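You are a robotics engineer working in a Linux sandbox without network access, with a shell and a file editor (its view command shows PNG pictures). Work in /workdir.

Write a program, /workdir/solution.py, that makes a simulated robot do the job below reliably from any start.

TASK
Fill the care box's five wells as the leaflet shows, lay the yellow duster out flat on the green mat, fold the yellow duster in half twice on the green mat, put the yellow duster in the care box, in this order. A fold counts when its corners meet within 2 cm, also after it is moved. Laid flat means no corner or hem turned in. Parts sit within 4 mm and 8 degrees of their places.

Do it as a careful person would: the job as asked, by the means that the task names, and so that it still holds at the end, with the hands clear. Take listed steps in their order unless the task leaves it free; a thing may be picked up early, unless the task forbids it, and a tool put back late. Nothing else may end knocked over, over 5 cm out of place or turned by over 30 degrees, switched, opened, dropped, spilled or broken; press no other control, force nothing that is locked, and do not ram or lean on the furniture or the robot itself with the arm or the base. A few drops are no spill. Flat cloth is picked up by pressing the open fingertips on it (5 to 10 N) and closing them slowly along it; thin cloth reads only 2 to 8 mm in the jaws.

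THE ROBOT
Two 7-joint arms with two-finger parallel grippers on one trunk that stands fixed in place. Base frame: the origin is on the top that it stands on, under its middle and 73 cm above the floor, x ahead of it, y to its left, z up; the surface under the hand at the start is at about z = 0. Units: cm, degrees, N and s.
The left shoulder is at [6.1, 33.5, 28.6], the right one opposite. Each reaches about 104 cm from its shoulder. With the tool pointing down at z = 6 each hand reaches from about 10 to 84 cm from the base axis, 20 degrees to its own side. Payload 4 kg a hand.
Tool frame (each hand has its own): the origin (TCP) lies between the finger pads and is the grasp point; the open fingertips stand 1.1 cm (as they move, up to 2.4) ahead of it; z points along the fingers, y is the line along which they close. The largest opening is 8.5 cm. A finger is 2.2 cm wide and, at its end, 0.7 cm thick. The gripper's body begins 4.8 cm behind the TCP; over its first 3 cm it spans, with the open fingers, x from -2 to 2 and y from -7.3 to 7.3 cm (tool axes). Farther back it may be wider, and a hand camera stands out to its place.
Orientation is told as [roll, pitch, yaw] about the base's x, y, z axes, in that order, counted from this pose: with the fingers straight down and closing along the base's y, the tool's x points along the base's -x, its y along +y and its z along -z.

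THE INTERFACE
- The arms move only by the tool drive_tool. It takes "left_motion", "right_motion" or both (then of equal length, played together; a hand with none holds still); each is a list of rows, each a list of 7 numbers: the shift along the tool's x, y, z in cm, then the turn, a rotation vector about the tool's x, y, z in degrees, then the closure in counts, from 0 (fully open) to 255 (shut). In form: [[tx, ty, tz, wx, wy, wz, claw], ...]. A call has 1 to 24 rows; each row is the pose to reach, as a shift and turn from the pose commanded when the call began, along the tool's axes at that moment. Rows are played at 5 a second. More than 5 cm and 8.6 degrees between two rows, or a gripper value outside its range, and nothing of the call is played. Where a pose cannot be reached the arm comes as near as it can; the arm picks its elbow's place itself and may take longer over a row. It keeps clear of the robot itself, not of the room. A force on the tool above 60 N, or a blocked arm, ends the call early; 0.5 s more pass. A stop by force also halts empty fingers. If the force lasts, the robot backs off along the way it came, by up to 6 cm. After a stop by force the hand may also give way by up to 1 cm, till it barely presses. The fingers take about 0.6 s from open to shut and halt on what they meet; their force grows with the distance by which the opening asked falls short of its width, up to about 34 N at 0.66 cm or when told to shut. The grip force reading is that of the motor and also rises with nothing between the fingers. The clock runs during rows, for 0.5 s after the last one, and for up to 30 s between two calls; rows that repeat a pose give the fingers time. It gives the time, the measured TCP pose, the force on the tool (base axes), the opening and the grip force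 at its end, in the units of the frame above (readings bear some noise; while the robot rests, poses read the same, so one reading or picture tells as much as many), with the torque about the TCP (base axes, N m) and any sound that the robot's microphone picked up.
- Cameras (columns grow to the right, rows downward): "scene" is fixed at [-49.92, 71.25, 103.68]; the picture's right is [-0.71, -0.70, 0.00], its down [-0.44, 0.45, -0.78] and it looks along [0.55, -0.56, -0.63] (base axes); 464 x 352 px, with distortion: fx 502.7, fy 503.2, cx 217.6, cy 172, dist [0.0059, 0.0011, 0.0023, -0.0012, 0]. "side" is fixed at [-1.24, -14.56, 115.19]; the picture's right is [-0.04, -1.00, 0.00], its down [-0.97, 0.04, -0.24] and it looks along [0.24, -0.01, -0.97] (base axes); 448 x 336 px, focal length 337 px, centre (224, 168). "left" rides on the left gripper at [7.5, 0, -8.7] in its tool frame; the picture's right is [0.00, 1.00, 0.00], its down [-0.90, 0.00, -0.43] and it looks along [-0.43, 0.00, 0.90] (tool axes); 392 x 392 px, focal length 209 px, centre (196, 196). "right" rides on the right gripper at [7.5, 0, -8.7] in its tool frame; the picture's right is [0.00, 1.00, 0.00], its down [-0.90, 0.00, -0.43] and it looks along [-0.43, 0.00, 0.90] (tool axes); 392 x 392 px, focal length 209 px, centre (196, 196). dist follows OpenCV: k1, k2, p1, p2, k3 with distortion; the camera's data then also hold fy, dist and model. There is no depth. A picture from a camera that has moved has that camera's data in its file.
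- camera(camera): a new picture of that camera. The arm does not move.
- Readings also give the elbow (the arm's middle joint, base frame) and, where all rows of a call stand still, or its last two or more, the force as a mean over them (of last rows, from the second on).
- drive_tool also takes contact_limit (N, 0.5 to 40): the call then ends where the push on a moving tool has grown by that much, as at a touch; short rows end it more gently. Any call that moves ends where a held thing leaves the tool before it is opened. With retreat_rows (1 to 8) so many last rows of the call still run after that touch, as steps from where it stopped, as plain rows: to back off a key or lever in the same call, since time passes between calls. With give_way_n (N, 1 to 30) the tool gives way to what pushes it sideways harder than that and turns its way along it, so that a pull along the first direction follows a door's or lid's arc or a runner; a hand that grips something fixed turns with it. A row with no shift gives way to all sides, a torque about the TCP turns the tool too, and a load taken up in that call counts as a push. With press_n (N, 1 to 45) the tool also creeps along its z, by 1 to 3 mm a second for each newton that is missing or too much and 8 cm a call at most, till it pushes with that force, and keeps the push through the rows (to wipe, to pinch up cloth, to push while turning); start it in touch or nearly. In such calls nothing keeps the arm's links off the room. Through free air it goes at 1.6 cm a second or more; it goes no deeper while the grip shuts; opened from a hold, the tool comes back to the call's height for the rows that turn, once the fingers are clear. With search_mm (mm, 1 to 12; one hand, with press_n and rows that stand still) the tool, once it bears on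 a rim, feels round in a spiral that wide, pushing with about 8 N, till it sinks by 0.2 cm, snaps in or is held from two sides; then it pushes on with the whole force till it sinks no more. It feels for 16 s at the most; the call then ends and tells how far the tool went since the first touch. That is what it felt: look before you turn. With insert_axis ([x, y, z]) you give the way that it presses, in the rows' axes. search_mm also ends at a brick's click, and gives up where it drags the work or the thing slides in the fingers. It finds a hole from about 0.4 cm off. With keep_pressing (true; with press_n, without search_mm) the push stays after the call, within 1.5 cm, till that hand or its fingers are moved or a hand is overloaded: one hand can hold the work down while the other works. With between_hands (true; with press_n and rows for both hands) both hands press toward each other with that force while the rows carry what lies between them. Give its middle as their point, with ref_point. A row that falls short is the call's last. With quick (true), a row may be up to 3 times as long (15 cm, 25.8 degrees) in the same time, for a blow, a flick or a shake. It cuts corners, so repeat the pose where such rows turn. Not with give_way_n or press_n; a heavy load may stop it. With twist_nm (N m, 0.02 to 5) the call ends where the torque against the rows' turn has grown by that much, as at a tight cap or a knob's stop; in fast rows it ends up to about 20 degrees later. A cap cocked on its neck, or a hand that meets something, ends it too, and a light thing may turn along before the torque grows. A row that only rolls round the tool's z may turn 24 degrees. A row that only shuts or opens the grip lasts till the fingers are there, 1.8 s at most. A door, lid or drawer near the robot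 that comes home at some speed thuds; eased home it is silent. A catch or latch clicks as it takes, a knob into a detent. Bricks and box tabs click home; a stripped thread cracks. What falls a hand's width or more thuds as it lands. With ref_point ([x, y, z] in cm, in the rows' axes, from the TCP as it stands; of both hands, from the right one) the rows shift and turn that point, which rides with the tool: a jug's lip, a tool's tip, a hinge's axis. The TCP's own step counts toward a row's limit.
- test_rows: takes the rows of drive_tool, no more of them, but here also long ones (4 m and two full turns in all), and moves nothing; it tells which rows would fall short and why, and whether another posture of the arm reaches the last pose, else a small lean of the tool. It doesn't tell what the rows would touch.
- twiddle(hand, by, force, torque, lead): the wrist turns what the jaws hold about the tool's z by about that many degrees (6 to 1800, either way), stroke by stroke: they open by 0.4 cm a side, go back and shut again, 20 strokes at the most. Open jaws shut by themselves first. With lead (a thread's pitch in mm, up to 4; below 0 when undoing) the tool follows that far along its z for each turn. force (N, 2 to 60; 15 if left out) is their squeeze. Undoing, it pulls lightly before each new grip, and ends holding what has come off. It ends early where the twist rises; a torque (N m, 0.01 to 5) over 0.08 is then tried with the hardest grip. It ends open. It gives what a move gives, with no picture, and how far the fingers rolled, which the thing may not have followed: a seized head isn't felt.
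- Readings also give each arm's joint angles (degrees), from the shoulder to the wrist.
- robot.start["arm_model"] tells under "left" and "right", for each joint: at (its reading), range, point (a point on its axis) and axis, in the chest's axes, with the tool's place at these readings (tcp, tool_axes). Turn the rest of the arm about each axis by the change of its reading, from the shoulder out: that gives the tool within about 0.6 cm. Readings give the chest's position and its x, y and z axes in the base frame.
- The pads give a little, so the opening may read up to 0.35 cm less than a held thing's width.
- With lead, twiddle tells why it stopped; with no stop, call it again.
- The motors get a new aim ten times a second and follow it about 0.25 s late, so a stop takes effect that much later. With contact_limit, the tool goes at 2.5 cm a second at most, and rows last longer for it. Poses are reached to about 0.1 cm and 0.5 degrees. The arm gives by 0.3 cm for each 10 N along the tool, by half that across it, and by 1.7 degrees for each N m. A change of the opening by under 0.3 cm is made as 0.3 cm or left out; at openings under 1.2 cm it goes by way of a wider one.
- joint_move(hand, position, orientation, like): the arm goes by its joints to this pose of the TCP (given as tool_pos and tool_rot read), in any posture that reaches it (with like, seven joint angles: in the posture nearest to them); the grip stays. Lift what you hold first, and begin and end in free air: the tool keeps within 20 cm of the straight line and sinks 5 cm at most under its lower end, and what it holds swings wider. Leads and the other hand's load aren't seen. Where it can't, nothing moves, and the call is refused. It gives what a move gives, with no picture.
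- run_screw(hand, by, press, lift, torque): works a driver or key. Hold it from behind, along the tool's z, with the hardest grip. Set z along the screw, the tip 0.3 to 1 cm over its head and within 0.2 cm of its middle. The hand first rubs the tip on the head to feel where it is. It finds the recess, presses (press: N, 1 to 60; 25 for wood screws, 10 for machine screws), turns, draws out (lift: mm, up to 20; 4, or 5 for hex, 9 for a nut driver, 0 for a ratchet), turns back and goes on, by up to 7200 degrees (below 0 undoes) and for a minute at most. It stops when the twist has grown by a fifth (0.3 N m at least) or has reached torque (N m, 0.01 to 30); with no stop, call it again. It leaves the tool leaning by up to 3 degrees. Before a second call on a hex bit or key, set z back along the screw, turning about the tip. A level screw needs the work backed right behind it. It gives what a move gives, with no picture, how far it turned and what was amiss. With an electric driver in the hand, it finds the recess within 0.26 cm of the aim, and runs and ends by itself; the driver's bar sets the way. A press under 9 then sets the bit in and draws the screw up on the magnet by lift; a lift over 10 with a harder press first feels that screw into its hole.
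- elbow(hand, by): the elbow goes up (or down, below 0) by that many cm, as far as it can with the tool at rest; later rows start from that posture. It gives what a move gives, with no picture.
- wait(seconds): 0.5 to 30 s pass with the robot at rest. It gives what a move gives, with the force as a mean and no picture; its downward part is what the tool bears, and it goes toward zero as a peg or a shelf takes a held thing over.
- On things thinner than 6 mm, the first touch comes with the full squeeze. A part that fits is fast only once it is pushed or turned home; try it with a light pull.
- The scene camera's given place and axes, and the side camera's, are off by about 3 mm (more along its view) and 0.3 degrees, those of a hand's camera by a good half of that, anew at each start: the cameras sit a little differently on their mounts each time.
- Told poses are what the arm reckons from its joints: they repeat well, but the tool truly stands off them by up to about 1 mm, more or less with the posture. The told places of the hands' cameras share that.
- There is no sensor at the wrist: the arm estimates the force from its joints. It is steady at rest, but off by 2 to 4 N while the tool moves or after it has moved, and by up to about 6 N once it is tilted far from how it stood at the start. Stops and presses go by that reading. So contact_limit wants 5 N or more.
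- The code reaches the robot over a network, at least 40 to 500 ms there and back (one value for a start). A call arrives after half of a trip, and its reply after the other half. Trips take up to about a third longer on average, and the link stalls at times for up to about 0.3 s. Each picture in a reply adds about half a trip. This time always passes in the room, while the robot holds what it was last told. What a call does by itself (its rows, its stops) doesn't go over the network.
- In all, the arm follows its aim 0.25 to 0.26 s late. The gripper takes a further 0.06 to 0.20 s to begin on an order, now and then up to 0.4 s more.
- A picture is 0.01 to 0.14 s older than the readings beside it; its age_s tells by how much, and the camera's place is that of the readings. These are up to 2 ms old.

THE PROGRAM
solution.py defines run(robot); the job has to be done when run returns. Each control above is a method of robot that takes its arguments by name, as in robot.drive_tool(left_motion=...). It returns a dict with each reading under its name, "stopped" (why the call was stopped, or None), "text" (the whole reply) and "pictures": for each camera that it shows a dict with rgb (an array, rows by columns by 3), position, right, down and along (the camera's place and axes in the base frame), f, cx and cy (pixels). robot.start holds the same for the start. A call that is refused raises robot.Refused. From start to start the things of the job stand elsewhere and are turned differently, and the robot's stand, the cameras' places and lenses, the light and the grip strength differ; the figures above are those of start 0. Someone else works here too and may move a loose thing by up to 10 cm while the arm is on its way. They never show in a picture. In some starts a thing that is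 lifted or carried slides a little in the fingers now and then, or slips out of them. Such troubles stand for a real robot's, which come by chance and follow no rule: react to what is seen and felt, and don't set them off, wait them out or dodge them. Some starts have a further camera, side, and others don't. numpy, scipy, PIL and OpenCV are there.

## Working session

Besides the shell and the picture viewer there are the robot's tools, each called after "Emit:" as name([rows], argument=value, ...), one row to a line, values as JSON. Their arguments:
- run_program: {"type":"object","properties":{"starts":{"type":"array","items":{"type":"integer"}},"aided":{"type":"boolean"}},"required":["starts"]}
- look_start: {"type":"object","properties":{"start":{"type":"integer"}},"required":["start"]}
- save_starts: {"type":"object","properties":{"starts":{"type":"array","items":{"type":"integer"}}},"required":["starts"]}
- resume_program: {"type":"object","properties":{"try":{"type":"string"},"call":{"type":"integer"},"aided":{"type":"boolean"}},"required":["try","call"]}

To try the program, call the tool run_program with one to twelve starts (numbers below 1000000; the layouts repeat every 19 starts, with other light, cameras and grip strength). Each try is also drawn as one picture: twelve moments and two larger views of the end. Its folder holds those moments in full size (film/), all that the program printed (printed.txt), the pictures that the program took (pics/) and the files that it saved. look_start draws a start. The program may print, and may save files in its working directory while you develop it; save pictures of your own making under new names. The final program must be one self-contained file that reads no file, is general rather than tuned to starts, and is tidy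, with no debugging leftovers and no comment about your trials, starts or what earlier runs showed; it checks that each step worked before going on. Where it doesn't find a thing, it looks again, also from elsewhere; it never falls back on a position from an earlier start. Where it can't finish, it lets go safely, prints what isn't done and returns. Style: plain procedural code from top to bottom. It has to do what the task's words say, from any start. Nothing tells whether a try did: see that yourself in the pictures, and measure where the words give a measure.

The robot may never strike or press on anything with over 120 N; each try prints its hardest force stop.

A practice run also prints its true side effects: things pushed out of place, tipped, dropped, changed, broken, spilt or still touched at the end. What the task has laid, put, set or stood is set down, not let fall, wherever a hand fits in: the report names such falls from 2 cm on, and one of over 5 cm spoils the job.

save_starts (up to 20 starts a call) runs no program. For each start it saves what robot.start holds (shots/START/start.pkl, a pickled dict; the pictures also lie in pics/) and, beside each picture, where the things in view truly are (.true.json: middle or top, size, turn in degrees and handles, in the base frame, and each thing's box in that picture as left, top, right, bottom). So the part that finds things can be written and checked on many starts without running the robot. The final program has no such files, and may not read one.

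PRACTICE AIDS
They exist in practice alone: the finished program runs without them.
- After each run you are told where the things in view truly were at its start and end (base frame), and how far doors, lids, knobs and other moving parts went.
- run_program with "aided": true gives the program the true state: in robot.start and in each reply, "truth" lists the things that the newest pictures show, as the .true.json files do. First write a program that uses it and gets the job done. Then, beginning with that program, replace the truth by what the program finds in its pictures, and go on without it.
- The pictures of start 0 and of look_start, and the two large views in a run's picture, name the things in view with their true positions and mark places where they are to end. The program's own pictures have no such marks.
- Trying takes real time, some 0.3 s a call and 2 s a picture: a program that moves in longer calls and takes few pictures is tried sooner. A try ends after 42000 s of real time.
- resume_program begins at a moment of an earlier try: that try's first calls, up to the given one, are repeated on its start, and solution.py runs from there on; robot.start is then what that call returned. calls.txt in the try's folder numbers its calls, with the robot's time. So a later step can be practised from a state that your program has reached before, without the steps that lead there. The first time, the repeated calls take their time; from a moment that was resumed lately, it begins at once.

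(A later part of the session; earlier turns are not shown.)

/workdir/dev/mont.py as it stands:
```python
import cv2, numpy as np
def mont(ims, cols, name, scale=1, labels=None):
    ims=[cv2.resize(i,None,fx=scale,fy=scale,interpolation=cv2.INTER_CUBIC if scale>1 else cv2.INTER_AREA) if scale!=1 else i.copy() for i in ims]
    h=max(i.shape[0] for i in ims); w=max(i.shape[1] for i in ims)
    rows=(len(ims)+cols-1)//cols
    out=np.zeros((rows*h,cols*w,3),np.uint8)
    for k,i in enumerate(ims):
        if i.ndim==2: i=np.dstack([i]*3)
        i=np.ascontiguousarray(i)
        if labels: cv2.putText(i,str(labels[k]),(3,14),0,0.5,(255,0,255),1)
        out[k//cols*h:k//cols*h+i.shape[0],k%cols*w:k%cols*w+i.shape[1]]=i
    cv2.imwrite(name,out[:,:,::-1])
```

```bash
cd /workdir; cat s/x12.py; cat s/x11.py; cat mk12.sh
```

```text
def tip_ahead(gap):
    return np.sqrt(5.7 ** 2 - (gap / 2 - 0.6) ** 2) - 3.3


def tip_of(hand):
    p, R = measured(hand)
    return p + TIP * R[:, 2]


def big_pinch(hand, gap, force, rows=8):
    p, R = S['aim'][hand]
    gaps = [gap] * 3 + list(np.linspace(gap, 0, rows + 1)[1:]) + [0]
    play({hand: [(p - (tip_ahead(g) - tip_ahead(gap)) * R[:, 2], R, claw(g) if g > 0 else SHUT) for g in gaps]}, press_n=force)
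    first = reading(hand, 'finger_gap')
    play({hand: [(measured(hand)[0] + z * UP, S['aim'][hand][1], SHUT) for z in (0.2, 0.2, 0.7, 1.4, 2.2, 2.2)]})
    log('pinched', first, reading(hand, 'finger_gap'))


def layers(tag):
    C = np.array(true('yellow duster')['own_corners'])[S['order']]
    d = max(np.linalg.norm(a - b) for a in C for b in C)
    if d > 12:
        log('%-6s L3-L4' % tag, C[1] - C[0], 'L2-L1', C[2] - C[3], 'z', C[:, 2], 'L3', C[1, :2], 'L2', C[2, :2])
    else:
        m = C - C.mean(axis=0)
        log('%-6s y' % tag, m[:, 1], 'x', m[:, 0], 'z', C[:, 2], 'MAX %.1f' % d, 'D %.2f' % ((m[1, 1] + m[2, 1]) if C[:, 2].max() < 3.5 else -(m[1, 2] + m[2, 2])))


def open_side(pic, tip, yaw):
    steps = np.arange(-12, 4, 0.1)
    places = at(tip, 0.5) + steps[:, None, None] * way(yaw) + np.array([-4.5, -3, 3, 4.5])[:, None] * way(yaw + 90)
    cloth = sample(yellow(pic['rgb'].astype(np.float32)) * pic['open'], project(pic, places)) > 0.5
    return tip + np.median(steps[cloth.argmax(axis=0)[cloth.any(axis=0)]] if cloth.any() else -1.8) * way(yaw)


def du(tag=''):
    if tag in ('hang', 'laid', 'ridge', 'taken', 'carried'): layers(tag)


def trial(outline, bite=4.4, force=6, inset=1.25, tilt=-9, aside=0.4, start=1.8, lift=5, draw=2.2, follow=2.7, zipper=False, wide=6.5, height=1.2, lean=-20, ltilt=-17):
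    far_left, near_left, near_right, far_right = corners(outline)
    far, near = (far_left + far_right) / 2, (near_left + near_right) / 2
    yaw = heading(far - near)
    back, aside = way(yaw), aside * way(yaw + 90)
    left, right, axes = at(far - inset * back + aside, 0.5 + tip_ahead(bite) - tip_ahead(4.4)), at(near + start * back + aside, height), downward(yaw + 180, lean)
    poses = {'left': at_tips(left, downward(yaw, tilt)), 'right': at_tips(right, axes)}
    plan = dict(crease_plan(left, at(near + 1.8 * back + aside, 1.2), yaw), poses=poses)
    assert reach_down(plan, bite)
    move({'right': [(*poses['right'], claw(wide))]}, hold=1)
    big_pinch('left', bite, force)
    layers('pinch'); picture('left', 'ridge_l'); picture('right', 'down_r')
    left, right = tip_of('left'), right + follow * back
    move({'left': [at_tips(at(left + d * back, lift), downward(yaw, ltilt)) for d in (0, draw)],
          'right': [at_tips(right + d * back, axes) for d in (-draw, 0)]}, step=1.5, hold=1)
    left = left + draw * back
    layers('arch')
    hem = at(open_side(picture('right', 'arch'), right, yaw), height) + 1.8 * back
    log('HEM', right, hem)
    if zipper:
        gaps, shares = [4, 2.5, 1.25] + [1.25] * 9, [0] * 4 + list(np.linspace(0.1, 1, 8))
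    else:
        gaps, shares = [4, 2.5, 1.3], [0, 0, 0]
    play({'right': [(*at_tips(right + f * (hem - right), axes), c) for f, c in zip(shares + shares[-1:] * 3, [claw(g) for g in gaps + gaps[-1:]] + [SHUT] * 2)]})
    right = right + shares[-1] * (hem - right)
    log('GAPS', [reading(h, 'finger_gap') for h in HANDS]); picture('right', 'ridge_r')
    lay_crease(crease_plan(left, right, yaw), 90)
    log('GAPS', [reading(h, 'finger_gap') for h in HANDS]); picture('right', 'laid_r')
    release(HANDS, 4)
    layers('free')
    picture('right', 'free_r')


STATES = {87: ([34.5, 28.5], [2, 3, 0, 1]), 88: ([39.5, 33.5], None), 82: ([39.5, 13.5], None)}


def run(robot):
    begin(robot)
    mat, order = STATES[STATE]
    S.update(mat=(at(mat, 0), 0.0), box=(at(mat, 0) + [1.5, -37, 0], 0.0), parts={}, trail=0, order=order)
    try:
        o = trace(picture('left', 'start'), on_mat(4.6, -3))['outline'] if reading('left', 'finger_gap') > 3 else None
        experiment(o)
    finally:
        print(''.join(l.split(']', 1)[1] for l in open('log.txt') if 'LAG' not in l and 'GRIPS' not in l))


LAY = [(18, 14.5), (17, 12.6), (3, 9), (-5.5, 2.6), (-9, 2.4)]


def crease_plan(left, right, yaw):
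    middle, places = at(left + right, 0) / 2, [on_mat(4.6, y, z) for y, z in LAY]
    return dict(cost=0, slant=42, grips={'left': (at(left - middle, 0), yaw), 'right': (at(right - middle, 0), yaw + 180)},
                lift=[(place, spin, 0.4) for place, spin, _ in lift_keys(middle, places[0], -yaw)],
                lay=[(place, -yaw, 0.4) for place in places[1:]])


def lays(variants):
    S['claw'] = {h: SHUT for h in HANDS}
    left, right = tip_of('left'), tip_of('right')
    middle = at(left + right, 0) / 2
    yaw = heading(left - right)
    for k, (name, tiltz, keys, step) in enumerate(variants):
        grips = {'left': (at(left - middle, 0), yaw), 'right': (at(right - middle, 0), yaw + 180)}
        tilted = {'left': (at(left - middle, -tiltz / 2), yaw), 'right': (at(right - middle, tiltz / 2), yaw + 180)}
        keys = [(on_mat(*key[:3]), -yaw + (key[3] if len(key) > 3 else 0), 0.4) for key in keys]
        if k == 0:
            swing(grips, [(p, s, 0.4) for p, s, _ in lift_keys(middle, keys[0][0], keys[0][1])], step=3.2, hold=1)
        else:
            swing(grips, [(on_mat(4.6, -2, 11), -yaw, 0.4), (on_mat(4.6, 5, 15.5), -yaw, 0.4), keys[0]], step=4.5, hold=2)
        log('---', name); layers('hang')
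        ways = {}
        for hand in HANDS:
            ways[hand] = [hold_poses(hand, (tilted if key[0][2] > 6 else grips)[hand], [key], 42)[0] for key in keys[1:]]
        if not move(ways, step=step): log('SHORT LAY')
        layers('laid')
    release(HANDS, 4)
    layers('free')


V = {}
MODES = dict(A=dict(start=1.8, lift=5, draw=2.2), Z1=dict(start=8, lift=5, draw=2.2), Z2=dict(start=8, lift=5, draw=2.2),
             Z3=dict(start=8, lift=4, draw=0), M=dict(start=5, lift=5, draw=2.2), Z4=dict(start=8, lift=5, draw=0))


def open_side(pic, tip, yaw):
    """The place on the ridge's line where the strip's open side lies."""
    steps = np.arange(-12, 4, 0.1)
    places = at(tip, 0.5) + steps[:, None, None] * way(yaw) + np.array([-4.5, -3, 3, 4.5])[:, None] * way(yaw + 90)
    cloth = sample(yellow(pic['rgb'].astype(np.float32)) * pic['open'], project(pic, places)) > 0.5
    return tip + np.median(steps[cloth.argmax(axis=0)[cloth.any(axis=0)]] if cloth.any() else -1.8) * way(yaw)


def tip_of(hand):
    p, R = measured(hand)
    return p + TIP * R[:, 2]


def step_aside():
    p, R = S['aim']['right']
    play({'right': [(p + [0, y, z], R, claw(4)) for y, z in ((0, 0), (0, 0), (0, 1.5), (0, 3.5), (-1, 5), (-5, 6), (-9, 7), (-13, 8), (-17, 9))]})


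def fold_again(outline, full):
    far_left, near_left, near_right, far_right = corners(outline)
    far, near = (far_left + far_right) / 2, (near_left + near_right) / 2
    yaw, mode = heading(far - near), V['mode']
    back, aside, M = way(yaw), 0.4 * way(yaw + 90), MODES[mode]
    left, right, axes = at(far - V['inset'] * back + aside, 0.5), at(near + M['start'] * back + aside, 1.2), downward(yaw + 180, -20)
    poses = {'left': at_tips(left, downward(yaw, V['tilt'])), 'right': at_tips(right, axes)}
    plan = dict(crease_plan(left, at(near + 1.8 * back + aside, 1.2), yaw), poses=poses)
    folded = False
    if reach_down(plan, 4.4) or repose('right', (poses['right'][0] + [-4, -20, 20], axes)) and reach_down(plan, 4.4):
        du('before')
        move({'right': [(*poses['right'], claw(6.5))]}, hold=1)
        pinch(['left'], 4.4, 6)
        picture('left', 'ridge_l')
        if reading('left', 'finger_gap') > TWO_LAYERS:
            left, right = tip_of('left'), right + (M['draw'] + 0.5) * back
            move({'left': [at_tips(at(left + draw * back, M['lift']), downward(yaw, -17)) for draw in (0, M['draw'])],
                  'right': [at_tips(right + draw * back, axes) for draw in (-M['draw'], 0)]}, step=1.5, hold=1)
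            left = left + M['draw'] * back
            du('arch')
            if mode == 'Z3':
                stay(['right'], [claw(4), claw(2.5), claw(1.3), SHUT, SHUT])
                right = at(right, 3.2)
                move({'left': [at_tips(at(left, 5.5), downward(yaw, -17))], 'right': [at_tips(right, axes)]}, step=1, hold=1)
            hem = at(open_side(picture('right', 'arch'), right, yaw), 1.2) + 1.8 * back
            log('HEM', right, hem)
            if mode in ('A', 'M'):
                gaps, shares = [4, 2.5, 1.3], [0, 0, 0]
            elif mode == 'Z2':
                gaps, shares = [5, 4, 3.2, 2.5, 1.9, 1.4, 1.25, 1.25, 1.25], list(np.linspace(0.1, 1, 9))
            else:
                gaps, shares = ([1.25] * 3 if mode == 'Z3' else [4, 2.5, 1.25]) + [1.25] * 9, [0] * 4 + list(np.linspace(0.1, 1, 8))
            play({'right': [(*at_tips(right + f * (hem - right), axes), c) for f, c in zip(shares + shares[-1:] * 3, [claw(g) for g in gaps + gaps[-1:]] + [SHUT] * 2)]})
            right = right + shares[-1] * (hem - right)
            gaps = [reading(h, 'finger_gap') for h in HANDS]
            move({'right': [at_tips(at(right, 2.6), axes)]}, step=0.7, hold=1)
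            log('GAPS', gaps, [reading(h, 'finger_gap') for h in HANDS], tip_of('left'), tip_of('right')); du('grip'); picture('right', 'ridge_r')
            if full and TWO_LAYERS < reading('right', 'finger_gap') < 0.8 and holds_cloth(HANDS):
                lay_crease(crease_plan(left, right, yaw), 90)
                folded = True
            else:
                move({'right': [at_tips(right, axes)]}, step=1)
                step_aside()
                move({'left': [at_tips(at(left - f * (M['draw'] + 0.5) * back, z), downward(yaw, -12)) for f, z in ((0, 3), (1, 2.6), (1, 1.2))]}, step=1.2)
        else:
            step_aside()
            move({'left': [at_tips(at(tip_of('left'), 1.2), poses['left'][1])]}, step=1)
        release(HANDS if folded else ['left'], 4)
    if folded:
        return look_at_duster(on_mat(4.6, 4, 0.7), 30, 'right', tag='fold2'), True
    return None, False


def stretch_strip(outline):
    far_left, near_left, near_right, far_right = corners(outline)
    out, back = unit(far_left - far_right), unit(far_left + far_right - near_left - near_right)
    more = np.clip((32.4 - dist(far_left, far_right)) / 2, 1, 7)
    wipe({'left': (far_left - 3 * out - 2.2 * back, more * out), 'right': (far_right + 3 * out - 2.2 * back, -more * out)}, 5)


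def good_strip(shape):
    C = np.array(true('yellow duster')['own_corners'])
    d = sorted(dist(C[i], C[j]) for i in range(4) for j in range(i))
    log('STRIP', np.round(d, 1))
    return d[1] < 1.4 and d[2] > 30.2 and is_folded(shape['outline'], SIDE / 2, SIDE, 0.4)


def put_duster_away():
    shape = look_at_duster(on_mat(-8, 33), 46, tag='heap')
    S.update(held=[], trail=90)
    n = int(round(S['robot'].start['left_tool_pos'][0] * 100))
    for attempt in range(9):
        outline = spread(shape)
        log('RESULT flat')
        shape = fold_once(outline)
        pairs('fold1')
        for k in range(7):
            if not good_strip(shape):
                break
            n += 1; V.update((dict(inset=1.25, tilt=-9), dict(inset=1.3, tilt=0))[n // 6 % 2], mode=list(MODES)[n % 6]); log('VAR', V, k)
            full = k >= 4 or time.time() - T0 > LIMIT - 700 or corners(shape['outline'])[0][0] > on_mat(18, 0)[0]
            new, folded = fold_again(shape['outline'], full)
            if folded:
                shape = new
                pairs('fold2')
                break
            shape = look_at_duster(on_mat(5, -2), 38, tag='strip')
            for _ in range(2):
                if time.time() - T0 > LIMIT:
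                    return
                if not good_strip(shape):
                    stretch_strip(shape['outline'])
                    shape = look_at_duster(on_mat(5, -2), 38, tag='strip')
        if time.time() - T0 > LIMIT - 1700:
            return
#!/bin/bash
cd /workdir; printf '\n\nV = {}\nSTATE = %s\ndef experiment(o):\n    %s\n' "$1" "$2" > s/xe.py
./mk.sh vision places models parts cloth fold x12 xe
```

```bash
cd /workdir; cat dev/t31.py; ls runs/051_*/*corner* ; python3 dev/t45.py 051 | cut -c1-200
```

```text
import sys,glob,pickle,cv2; sys.path.insert(0,'dev')
from mont import mont
fs=[f for d in sys.argv[1].split('+') for f in sorted(glob.glob('runs/'+d+'*/p[0-9]*.pkl')) if any(t in f.split('/')[-1] for t in sys.argv[2].split(','))]
x0,y0,x1,y1=map(int,sys.argv[5].split(','))
mont([cv2.resize(pickle.load(open(f,'rb'))['pic']['rgb'][y0:y1,x0:x1].copy(),None,fx=float(sys.argv[4]),fy=float(sys.argv[4]),interpolation=cv2.INTER_CUBIC) for f in fs],int(sys.argv[3]),'v/a.png',1,labels=[f.split('start')[1][:2]+' '+f.split('/')[-1][:-4] for f in fs])
runs/051_start101/p17_corner.pkl
runs/051_start102/p27_corner.pkl
runs/051_start103/p17_corner.pkl
runs/051_start104/p15_corner.pkl
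runs/051_start104/p31_corner.pkl
runs/051_start93/p15_corner.pkl
runs/051_start96/p15_corner.pkl
runs/051_start97/p16_corner.pkl
runs/051_start97/p42_corner.pkl
runs/051_start98/p15_corner.pkl
93  flat@1107/85 fold1@1288/98 [0.4, 1.1 fold2@1986/118 [2, 3, 0, 1] => 1.7 [0.51][0.51] [0.51,0.48] [0.51,0.45]
      hang   y [ 3.1  0.7 -1.6 -2.1] x [ 0.8 -0.3 -0.2 -0.4] z [ 4.3  3.2  2.4  3.4] 
      fold2  y [-0.2  0.7  0.3 -0.7] x [-0.2  0.2 -0.1  0.1] z [ 1.8  0.4  0.4  0.3] 263 sides, cuts [16.1 16.2 16.9 15.7] [0.3 0.8 0.5 0.3]
    stow 1.4 [0.51][0.45]
      stow   y [-0.2  0.5  0.1 -0.3] x [-0.1  0.2 -0.1  0.0] z [ 2.3  1.1  1.1  0.9] 263 sides, cuts [16.1 16.1 16.7 15.9] [0.1 0.5 0.5 0.3]
93  flat@3333/196 fold1@3567/210 [0.3, 0.5 fold2@4057/230 [0, 1, 2, 3] => 13.3 [0.7][0.26] [0.26,0.64] [0.26,0.29]
      hang   y [ 3.1  3.5 -5.0 -1.6] x [-5.8  8.5  0.1 -2.6] z [ 5.1  0.7  0.6  0.3] 
      fold2  y [-4.7  3.1  0.8  0.7] x [-4.9  5.8 -0.5 -0.4] z [ 0.3  0.8  0.3  1.7] 290 sides, cuts [18.3 17.5 16.9 18.1] [3.6 1.6 1.6 0.8]
94  flat@1358/101 fold1@1593/114 [0.4, 0.8 fold2@2388/144 [2, 3, 0, 1] => 7.0 [0.4][0.35] [0.35,1.09] [0.35,0.4] [0.35,0.4]
      hang   y [ 2.9  2.8 -0.5 -5.0] x [-1.1 -0.4  0.5  1.0] z [ 7.5  4.9  0.7  4.5] 
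      fold2  y [-2.6  0.0  3.6 -1.1] x [-1.5 -0.4  1.8  0.2] z [ 0.3  0.3  0.3  0.3] 266 sides, cuts [16.1 16.3 20.2 15.6] [1.  4.1 0.8 0.9]
95  flat@1121/82 fold1@1271/95 [0.5, 0.6 fold2@1827/117 [1, 2, 3, 0] => 5.1 [1.03][0.97] [0.97,0.4] [0.97,0.4]
      hang   y [ 2.8  1.4 -1.9 -2.2] x [-0.1  0.5  0.3 -0.7] z [ 4.1  2.0  2.7  3.4] 
      fold2  y [-0.2  1.5  1.1 -2.5] x [ 0.5  1.1  0.5 -2.0] z [ 0.7  1.1  0.3  0.6] 278 sides, cuts [16.1 18.4 18.1 15.7] [0.7 2.8 1.1 0.6]
95  flat@3875/254 fold1@4034/267 [0.6, 1.7 fold2@4678/287 [3, 0, 1, 2] => 4.2 [0.29][0.29] [0.29,0.4] [0.29,0.4]
      hang   y [ 1.2  0.9  0.1 -2.1] x [ 1.0  0.3  0.1 -1.4] z [ 5.9  4.7  1.2  1.7] 
      fold2  y [-2.2 -1.1  1.9  1.3] x [-0.2 -0.4  0.4  0.1] z [ 2.2  1.4  1.7  1.3] 249 sides, cuts [13.5 15.9 19.  16. ] [0.5 1.6 0.8 0.6]
96  flat@1365/96 fold1@1587/109 [0.4, 0.9 fold2@2233/129 [3, 0, 1, 2] => 3.8 [0.77][0.56] [0.56,0.45] [0.56,0.45]
      hang   y [ 0.2  0.6  0.3 -1.0] x [-0.9 -0.7  1.0  0.6] z [ 5.7  3.8  3.2  3.3] 
      fold2  y [-0.9  0.8  1.3 -1.1] x [-0.5 -0.0  1.8 -1.1] z [ 0.4  0.3  0.4  0.3] 260 sides, cuts [15.7 16.6 17.4 15.2] [0.5 1.6 0.7 0.1]
    stow 3.8 [0.17][0.17]
      stow   y [-1.7  1.1  1.5 -1.0] x [-0.2 -0.1  1.6 -1.2] z [ 0.9  0.3  0.4  0.3] 244 sides, cuts [14.4 16.8 17.8 14.3] [0.5 1.9 0.7 0.4]
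96  flat@3925/236 fold1@4114/249 [0.3, 0.8
97  flat@1372/105 fold1@1587/118 [0.5, 1.7 fold2@2113/138 [3, 0, 1, 2] => 3.8 [0.37][0.37] [0.37,0.55] [0.37,0.55]
      hang   y [ 0.8  0.3  0.6 -1.8] x [-1.1 -0.5  0.9  0.6] z [ 7.8  5.6  5.3  4.8] 
      fold2  y [-1.2  0.3  0.7  0.4] x [-1.7 -1.1  1.2  1.6] z [ 1.4  0.3  0.7  0.3] 254 sides, cuts [16.3 15.2 16.3 16.3] [0.2 0.8 0.9 0.3]
    stow 2.1 [0.64][0.37]
      stow   y [-0.6  0.5  0.3 -0.0] x [-0.5 -0.6  1.0  0.0] z [ 2.8  1.4  1.6  0.9] 259 sides, cuts [16.3 16.5 16.4 15.5] [0.6 0.3 0.6 0.4]
97  flat@5544/387 fold1@5684/400 [1.2, 2.8 fold2@6149/420 [3, 0, 1, 2] => 4.0 [0.48][0.44] [0.44,0.39] [0.44,0.39]
      hang   y [ 2.9  1.1 -0.5 -3.4] x [ 0.3 -0.1 -0.0 -0.1] z [ 6.1  2.5  2.9  3.6] 
      fold2  y [-1.1  1.7  1.1 -1.6] x [ 0.2  0.7  0.7 -1.5] z [ 2.6  0.4  0.6  0.8] 272 sides, cuts [15.8 18.1 17.9 15.1] [0.5 2.3 0.4 0.7]
    stow 4.0 [0.64][0.21]
      stow   y [-1.2  1.7  1.2 -1.6] x [ 0.2  0.7  0.7 -1.5] z [ 2.6  0.6  0.6  0.9] 210 sides, cuts [18.2 17.1 15.2 13.5] [0.2 2.8 0.1 3.6]
98  flat@1221/94 fold1@1430/107 [0.5, 0.5 fold2@1986/127 [2, 1, 0, 3] => 2.1 [0.36][0.36] [0.36,0.4] [0.36,0.4]
      hang   y [ 2.7  1.2 -0.9 -2.9] x [-0.7 -0.5 -0.5  1.8] z [ 7.0  5.7  5.0  4.6] 
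      fold2  y [ 0.1  0.6  0.5 -1.3] x [-0.0  0.3  0.2 -0.4] z [ 1.3  1.4  0.8  1.0] 263 sides, cuts [16.3 16.4 16.9 15.4] [0.5 0.7 0.3 0.2]
    stow 1.0 [0.44][0.4]
      stow   y [-0.1  0.3  0.2 -0.6] x [-0.1  0.1  0.1 -0.2] z [ 1.7  1.7  1.3  1.3] 261 sides, cuts [16.1 16.1 16.6 15.7] [0.2 0.4 0.5 0.1]
99  flat@1099/86 fold1@1268/99 [0.4, 0.5 fold2@1840/127 [1, 2, 3, 0] => 4.1 [0.28][0.28] [0.28,0.36] [0.28,0.32]
      hang   y [ 2.5 -0.0 -1.5 -1.0] x [ 0.6 -0.2 -0.2 -0.2] z [ 3.0  0.3  0.5  2.3] 
      fold2  y [ 0.1  1.4 -0.2 -1.3] x [-1.7 -1.0  2.4  0.4] z [ 1.5  0.3  1.8  1.0] 250 sides, cuts [15.7 14.5 17.3 15.8] [0.2 0.3 0.9 0.2]
    stow 4.3 [0.68][0.28]
      stow   y [-0.2  1.5 -0.2 -1.1] x [-1.6 -1.2  2.5  0.3] z [ 1.7  0.6  2.0  1.2] 258 sides, cuts [16.3 16.3 17.8 15.5] [1.  1.9 0.6 1.8]
100  flat@3295/284 fold1@3451/297 [0.9, 1.7 fold2@4159/325 [0, 1, 2, 3] => 5.0 [0.32][0.32] [0.32,0.51] [0.32,0.48]
      hang   y [ 3.2  1.2 -1.2 -3.2] x [-0.8 -0.4  0.8  0.5] z [ 7.3  6.0  1.4  3.7] 
      fold2  y [-1.7 -0.8  2.6 -0.0] x [-0.9 -0.3  1.4 -0.2] z [ 2.0  0.9  0.7  0.3] 260 sides, cuts [15.  16.1 18.6 15.9] [0.1 2.4 0.6 0.3]
101  flat@2141/128 fold1@2419/141 [0.7, 6.6 fold2@3045/161 [1, 2, 3, 0] => 2.8 [0.32][0.32] [0.32,0.48] [0.32,0.44]
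      hang   y [ 2.6  0.6 -0.5 -2.5] x [-1.3 -1.2  2.9 -0.3] z [ 6.0  3.8  4.4  3.3] 
      fold2  y [-0.3  1.6 -0.2 -1.1] x [-0.7  0.4  0.8 -0.6] z [ 1.4  0.7  0.9  0.7] 248 sides, cuts [16.2 15.3 16.2 15.6] [0.3 1.1 0.5 0.6]
    stow 3.2 [1.2][1.12]
      stow   y [-1.7  1.1  0.5 -0.1] x [-1.2  0.2  0.6  0.2] z [ 1.8  1.3  0.9  0.9] 257 sides, cuts [15.9 16.6 16.8 15.4] [0.9 1.5 0.1 0.3]
101  flat@4789/304 fold1@5025/317 [0.8, 1.9
102  flat@952/79 fold1@1188/92 [0.3, 1.1 fold2@1737/112 [1, 2, 3, 0] => 6.2 [0.35][0.35] [0.35,0.43] [0.35,0.43]
      hang   y [ 1.3  1.4 -1.0 -1.8] x [-0.9 -1.0  0.9  1.1] z [ 6.7  5.0  1.0  3.0] 
      fold2  y [-2.5 -1.0  2.7  0.7] x [-1.8 -1.7  1.5  2.1] z [ 0.4  0.3  0.3  0.4] 255 sides, cuts [15.4 14.5 18.8 17. ] [0.3 3.1 0.8 0.4]
102  flat@3667/232 fold1@3882/245 [0.2, 0.4 fold2@4727/265 [2, 1, 0, 3] => 4.0 [0.68][0.49] [0.49,0.65] [0.49,0.49]
      hang   y [ 3.4 -0.2 -1.4 -1.8] x [-0.6  0.2 -0.0  0.5] z [ 8.0  6.5  2.7  3.1] 
      fold2  y [-2.0 -1.3  1.9  1.3] x [-0.3 -0.0 -0.0  0.4] z [ 0.9  0.6  0.3  0.3] 280 sides, cuts [16.4 16.5 18.5 16.2] [0.7 1.3 0.5 0. ]
    stow 3.7 [0.65][0.43]
      stow   y [-1.8 -1.5  1.8  1.5] x [-0.5 -0.3  0.4  0.4] z [ 1.4  1.2  1.1  1.0] 288 sides, cuts [17.  16.7 18.6 16.1] [0.5 1.1 0.7 0.1]
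103  flat@1264/110 fold1@1471/123 [0.4, 0.6 fold2@2154/143 [3, 0, 1, 2] => 1.3 [0.36][0.36] [0.36,0.43] [0.36,0.43]
      hang   y [ 0.6  0.9 -0.8 -0.8] x [ 0.1 -0.9  0.6  0.1] z [ 6.5  6.0  4.6  4.9] 
      fold2  y [-0.1  0.2  0.4 -0.6] x [-0.1 -0.6  0.3  0.4] z [ 0.6  0.3  0.4  0.3] 254 sides, cuts [16.1 15.3 16.5 16. ] [0.3 0.5 0.4 0.4]
    stow 1.4 [0.58][0.22]
      stow   y [-0.4  0.5  0.6 -0.6] x [ 0.1 -0.6  0.3  0.2] z [ 0.7  0.3  0.3  0.3] 196 sides, cuts [11.9 17.2 15.4 12.5] [0.3 2.8 0.1 0.6]
103  flat@5083/329 fold1@5298/342 [2.0, 2.0
104  flat@1132/85 fold1@1358/98 [0.8, 0.9 fold2@2090/126 [3, 0, 1, 2] => 2.3 [0.32][0.32] [0.32,0.4] [0.32,0.4]
      hang   y [ 1.7  0.7 -1.6 -0.8] x [-0.8  0.0  1.3 -0.6] z [ 5.8  3.4  2.6  4.5] 
      fold2  y [-0.8  1.1  0.8 -1.0] x [-0.9  0.1  0.5  0.5] z [ 1.3  1.0  0.3  0.3] 263 sides, cuts [15.8 15.8 17.8 15.7] [0.1 1.3 0.5 0.3]
    stow 2.3 [0.2][0.2]
      stow   y [-0.9  1.1  0.8 -1.1] x [-0.9  0.1  0.4  0.4] z [ 1.2  0.8  0.3  0.3] 251 sides, cuts [15.5 15.4 17.1 15.6] [0.1 1.3 0.2 0.5]
104  flat@3782/230 fold1@3994/243 [0.5, 1.4 fold2@4743/263 [1, 0, 3, 2] => 2.0 [0.36][0.36] [0.36,0.4] [0.36,0.4]
      hang   y [ 1.8  1.1 -0.4 -2.6] x [-0.5 -0.6  0.5  0.5] z [ 6.5  5.6  4.8  4.8] 
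      fold2  y [-0.4  0.5  0.6 -0.8] x [-0.6  0.3  0.8 -0.5] z [ 1.4  0.5  0.3  0.3] 258 sides, cuts [16.  15.9 16.8 16. ] [0.6 1.  0.7 0.3]
    stow 1.6 [0.88][0.36]
      stow   y [-0.1  0.3  0.3 -0.6] x [ 0.5 -0.0  0.4 -0.8] z [ 1.6  1.2  0.9  0.9] 252 sides, cuts [15.1 16.4 16.9 15.3] [0.4 1.  0.5 0. ]
```

```bash
cd /workdir; python3 dev/t31.py 051 corner 4 1.1 0,0,392,392
```

```text
(no output)
```

View /workdir/v/a.png

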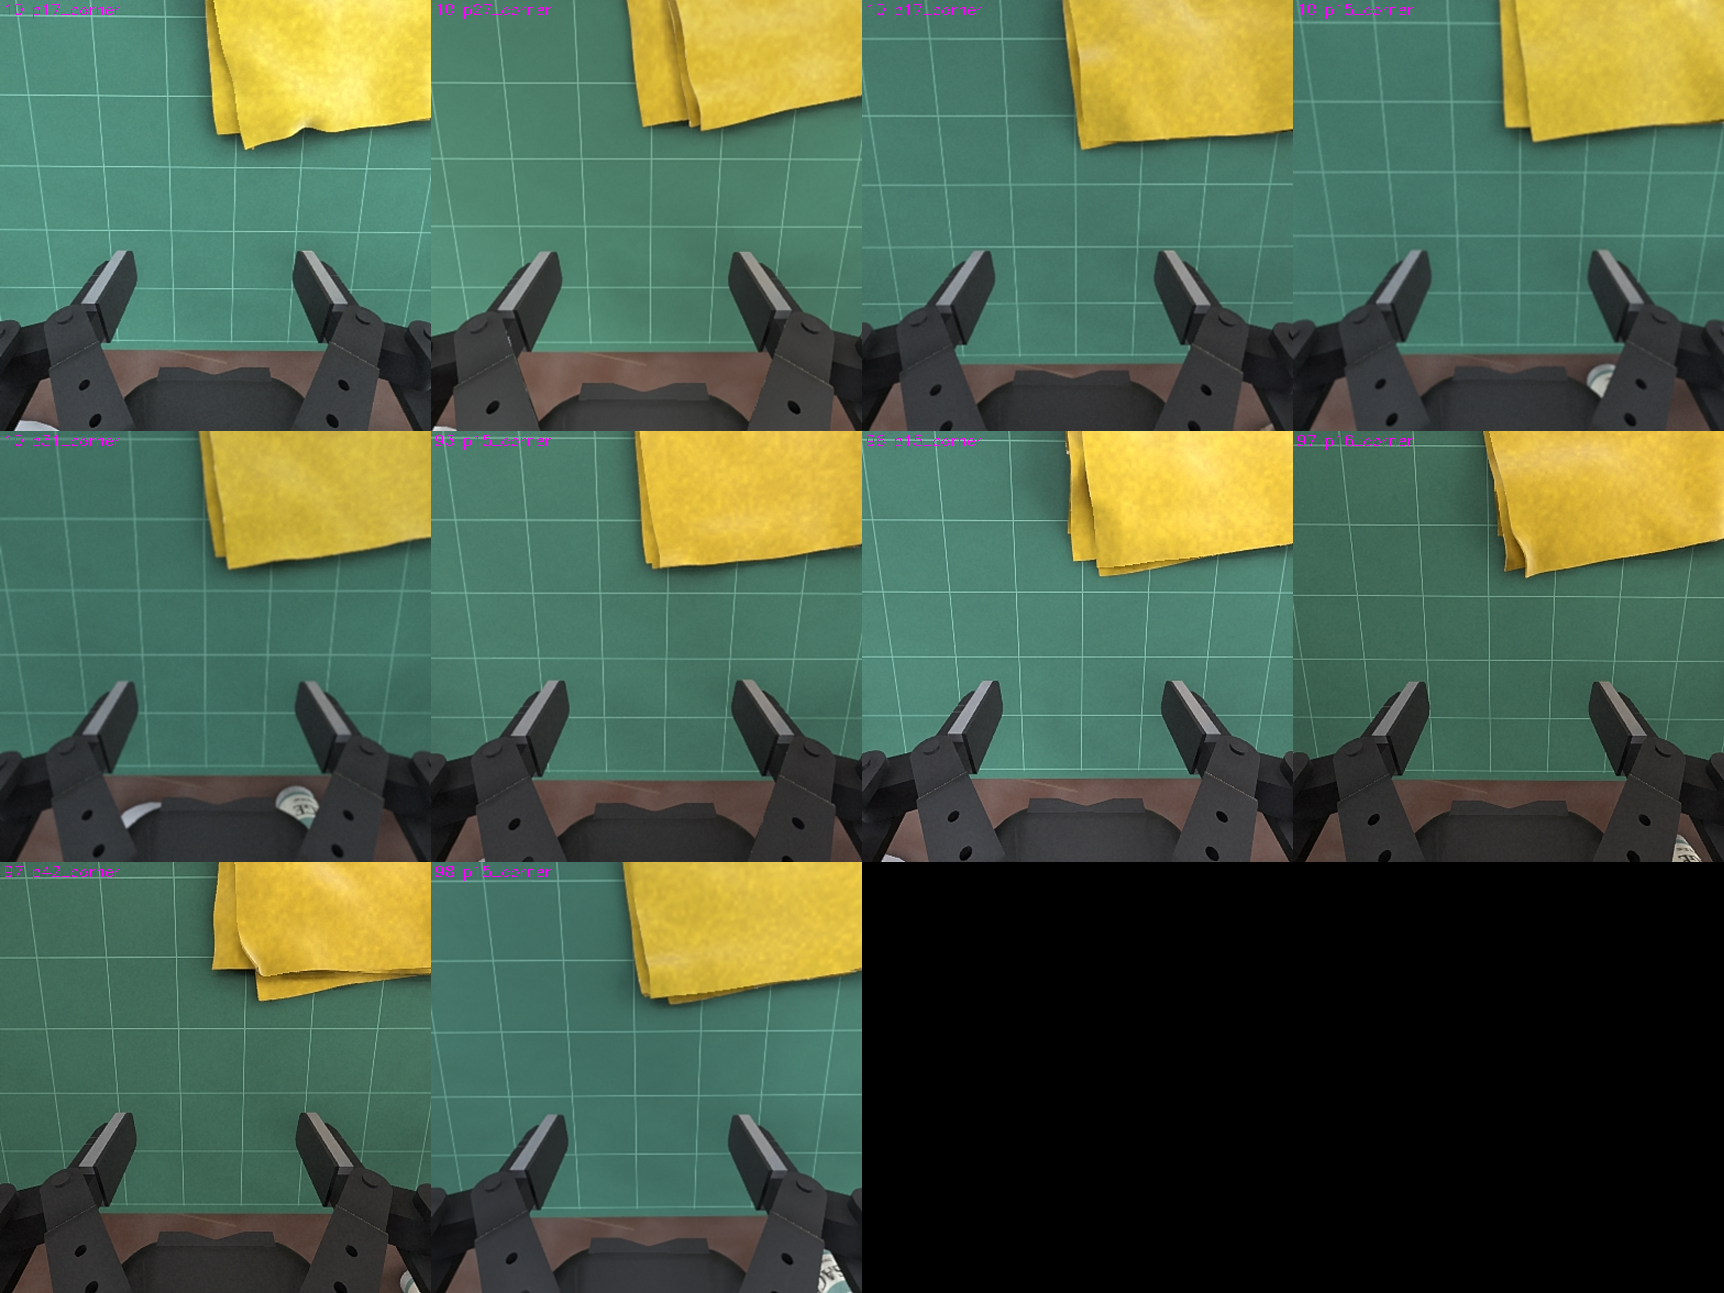

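```bash
cd /workdir; ls runs/046_start7[0-6]/*.pkl | grep -E 'arch|ridge_r|laid_r'; python3 dev/t31.py 046_start70+046_start71+046_start72+046_start74+046_start76+046_start80 arch,ridge_r,laid_r 6 1.6 96,150,296,350
```

```text
runs/046_start70/p45_arch.pkl
runs/046_start70/p46_ridge_r.pkl
runs/046_start70/p47_laid_r.pkl
runs/046_start71/p33_arch.pkl
runs/046_start71/p34_ridge_r.pkl
runs/046_start71/p35_laid_r.pkl
runs/046_start72/p27_arch.pkl
runs/046_start72/p28_ridge_r.pkl
runs/046_start72/p29_laid_r.pkl
runs/046_start73/p39_arch.pkl
runs/046_start73/p40_ridge_r.pkl
runs/046_start73/p41_laid_r.pkl
runs/046_start74/p29_arch.pkl
runs/046_start74/p30_ridge_r.pkl
runs/046_start74/p31_laid_r.pkl
runs/046_start75/p30_arch.pkl
runs/046_start75/p31_ridge_r.pkl
runs/046_start76/p36_arch.pkl
runs/046_start76/p37_ridge_r.pkl
runs/046_start76/p38_laid_r.pkl
```

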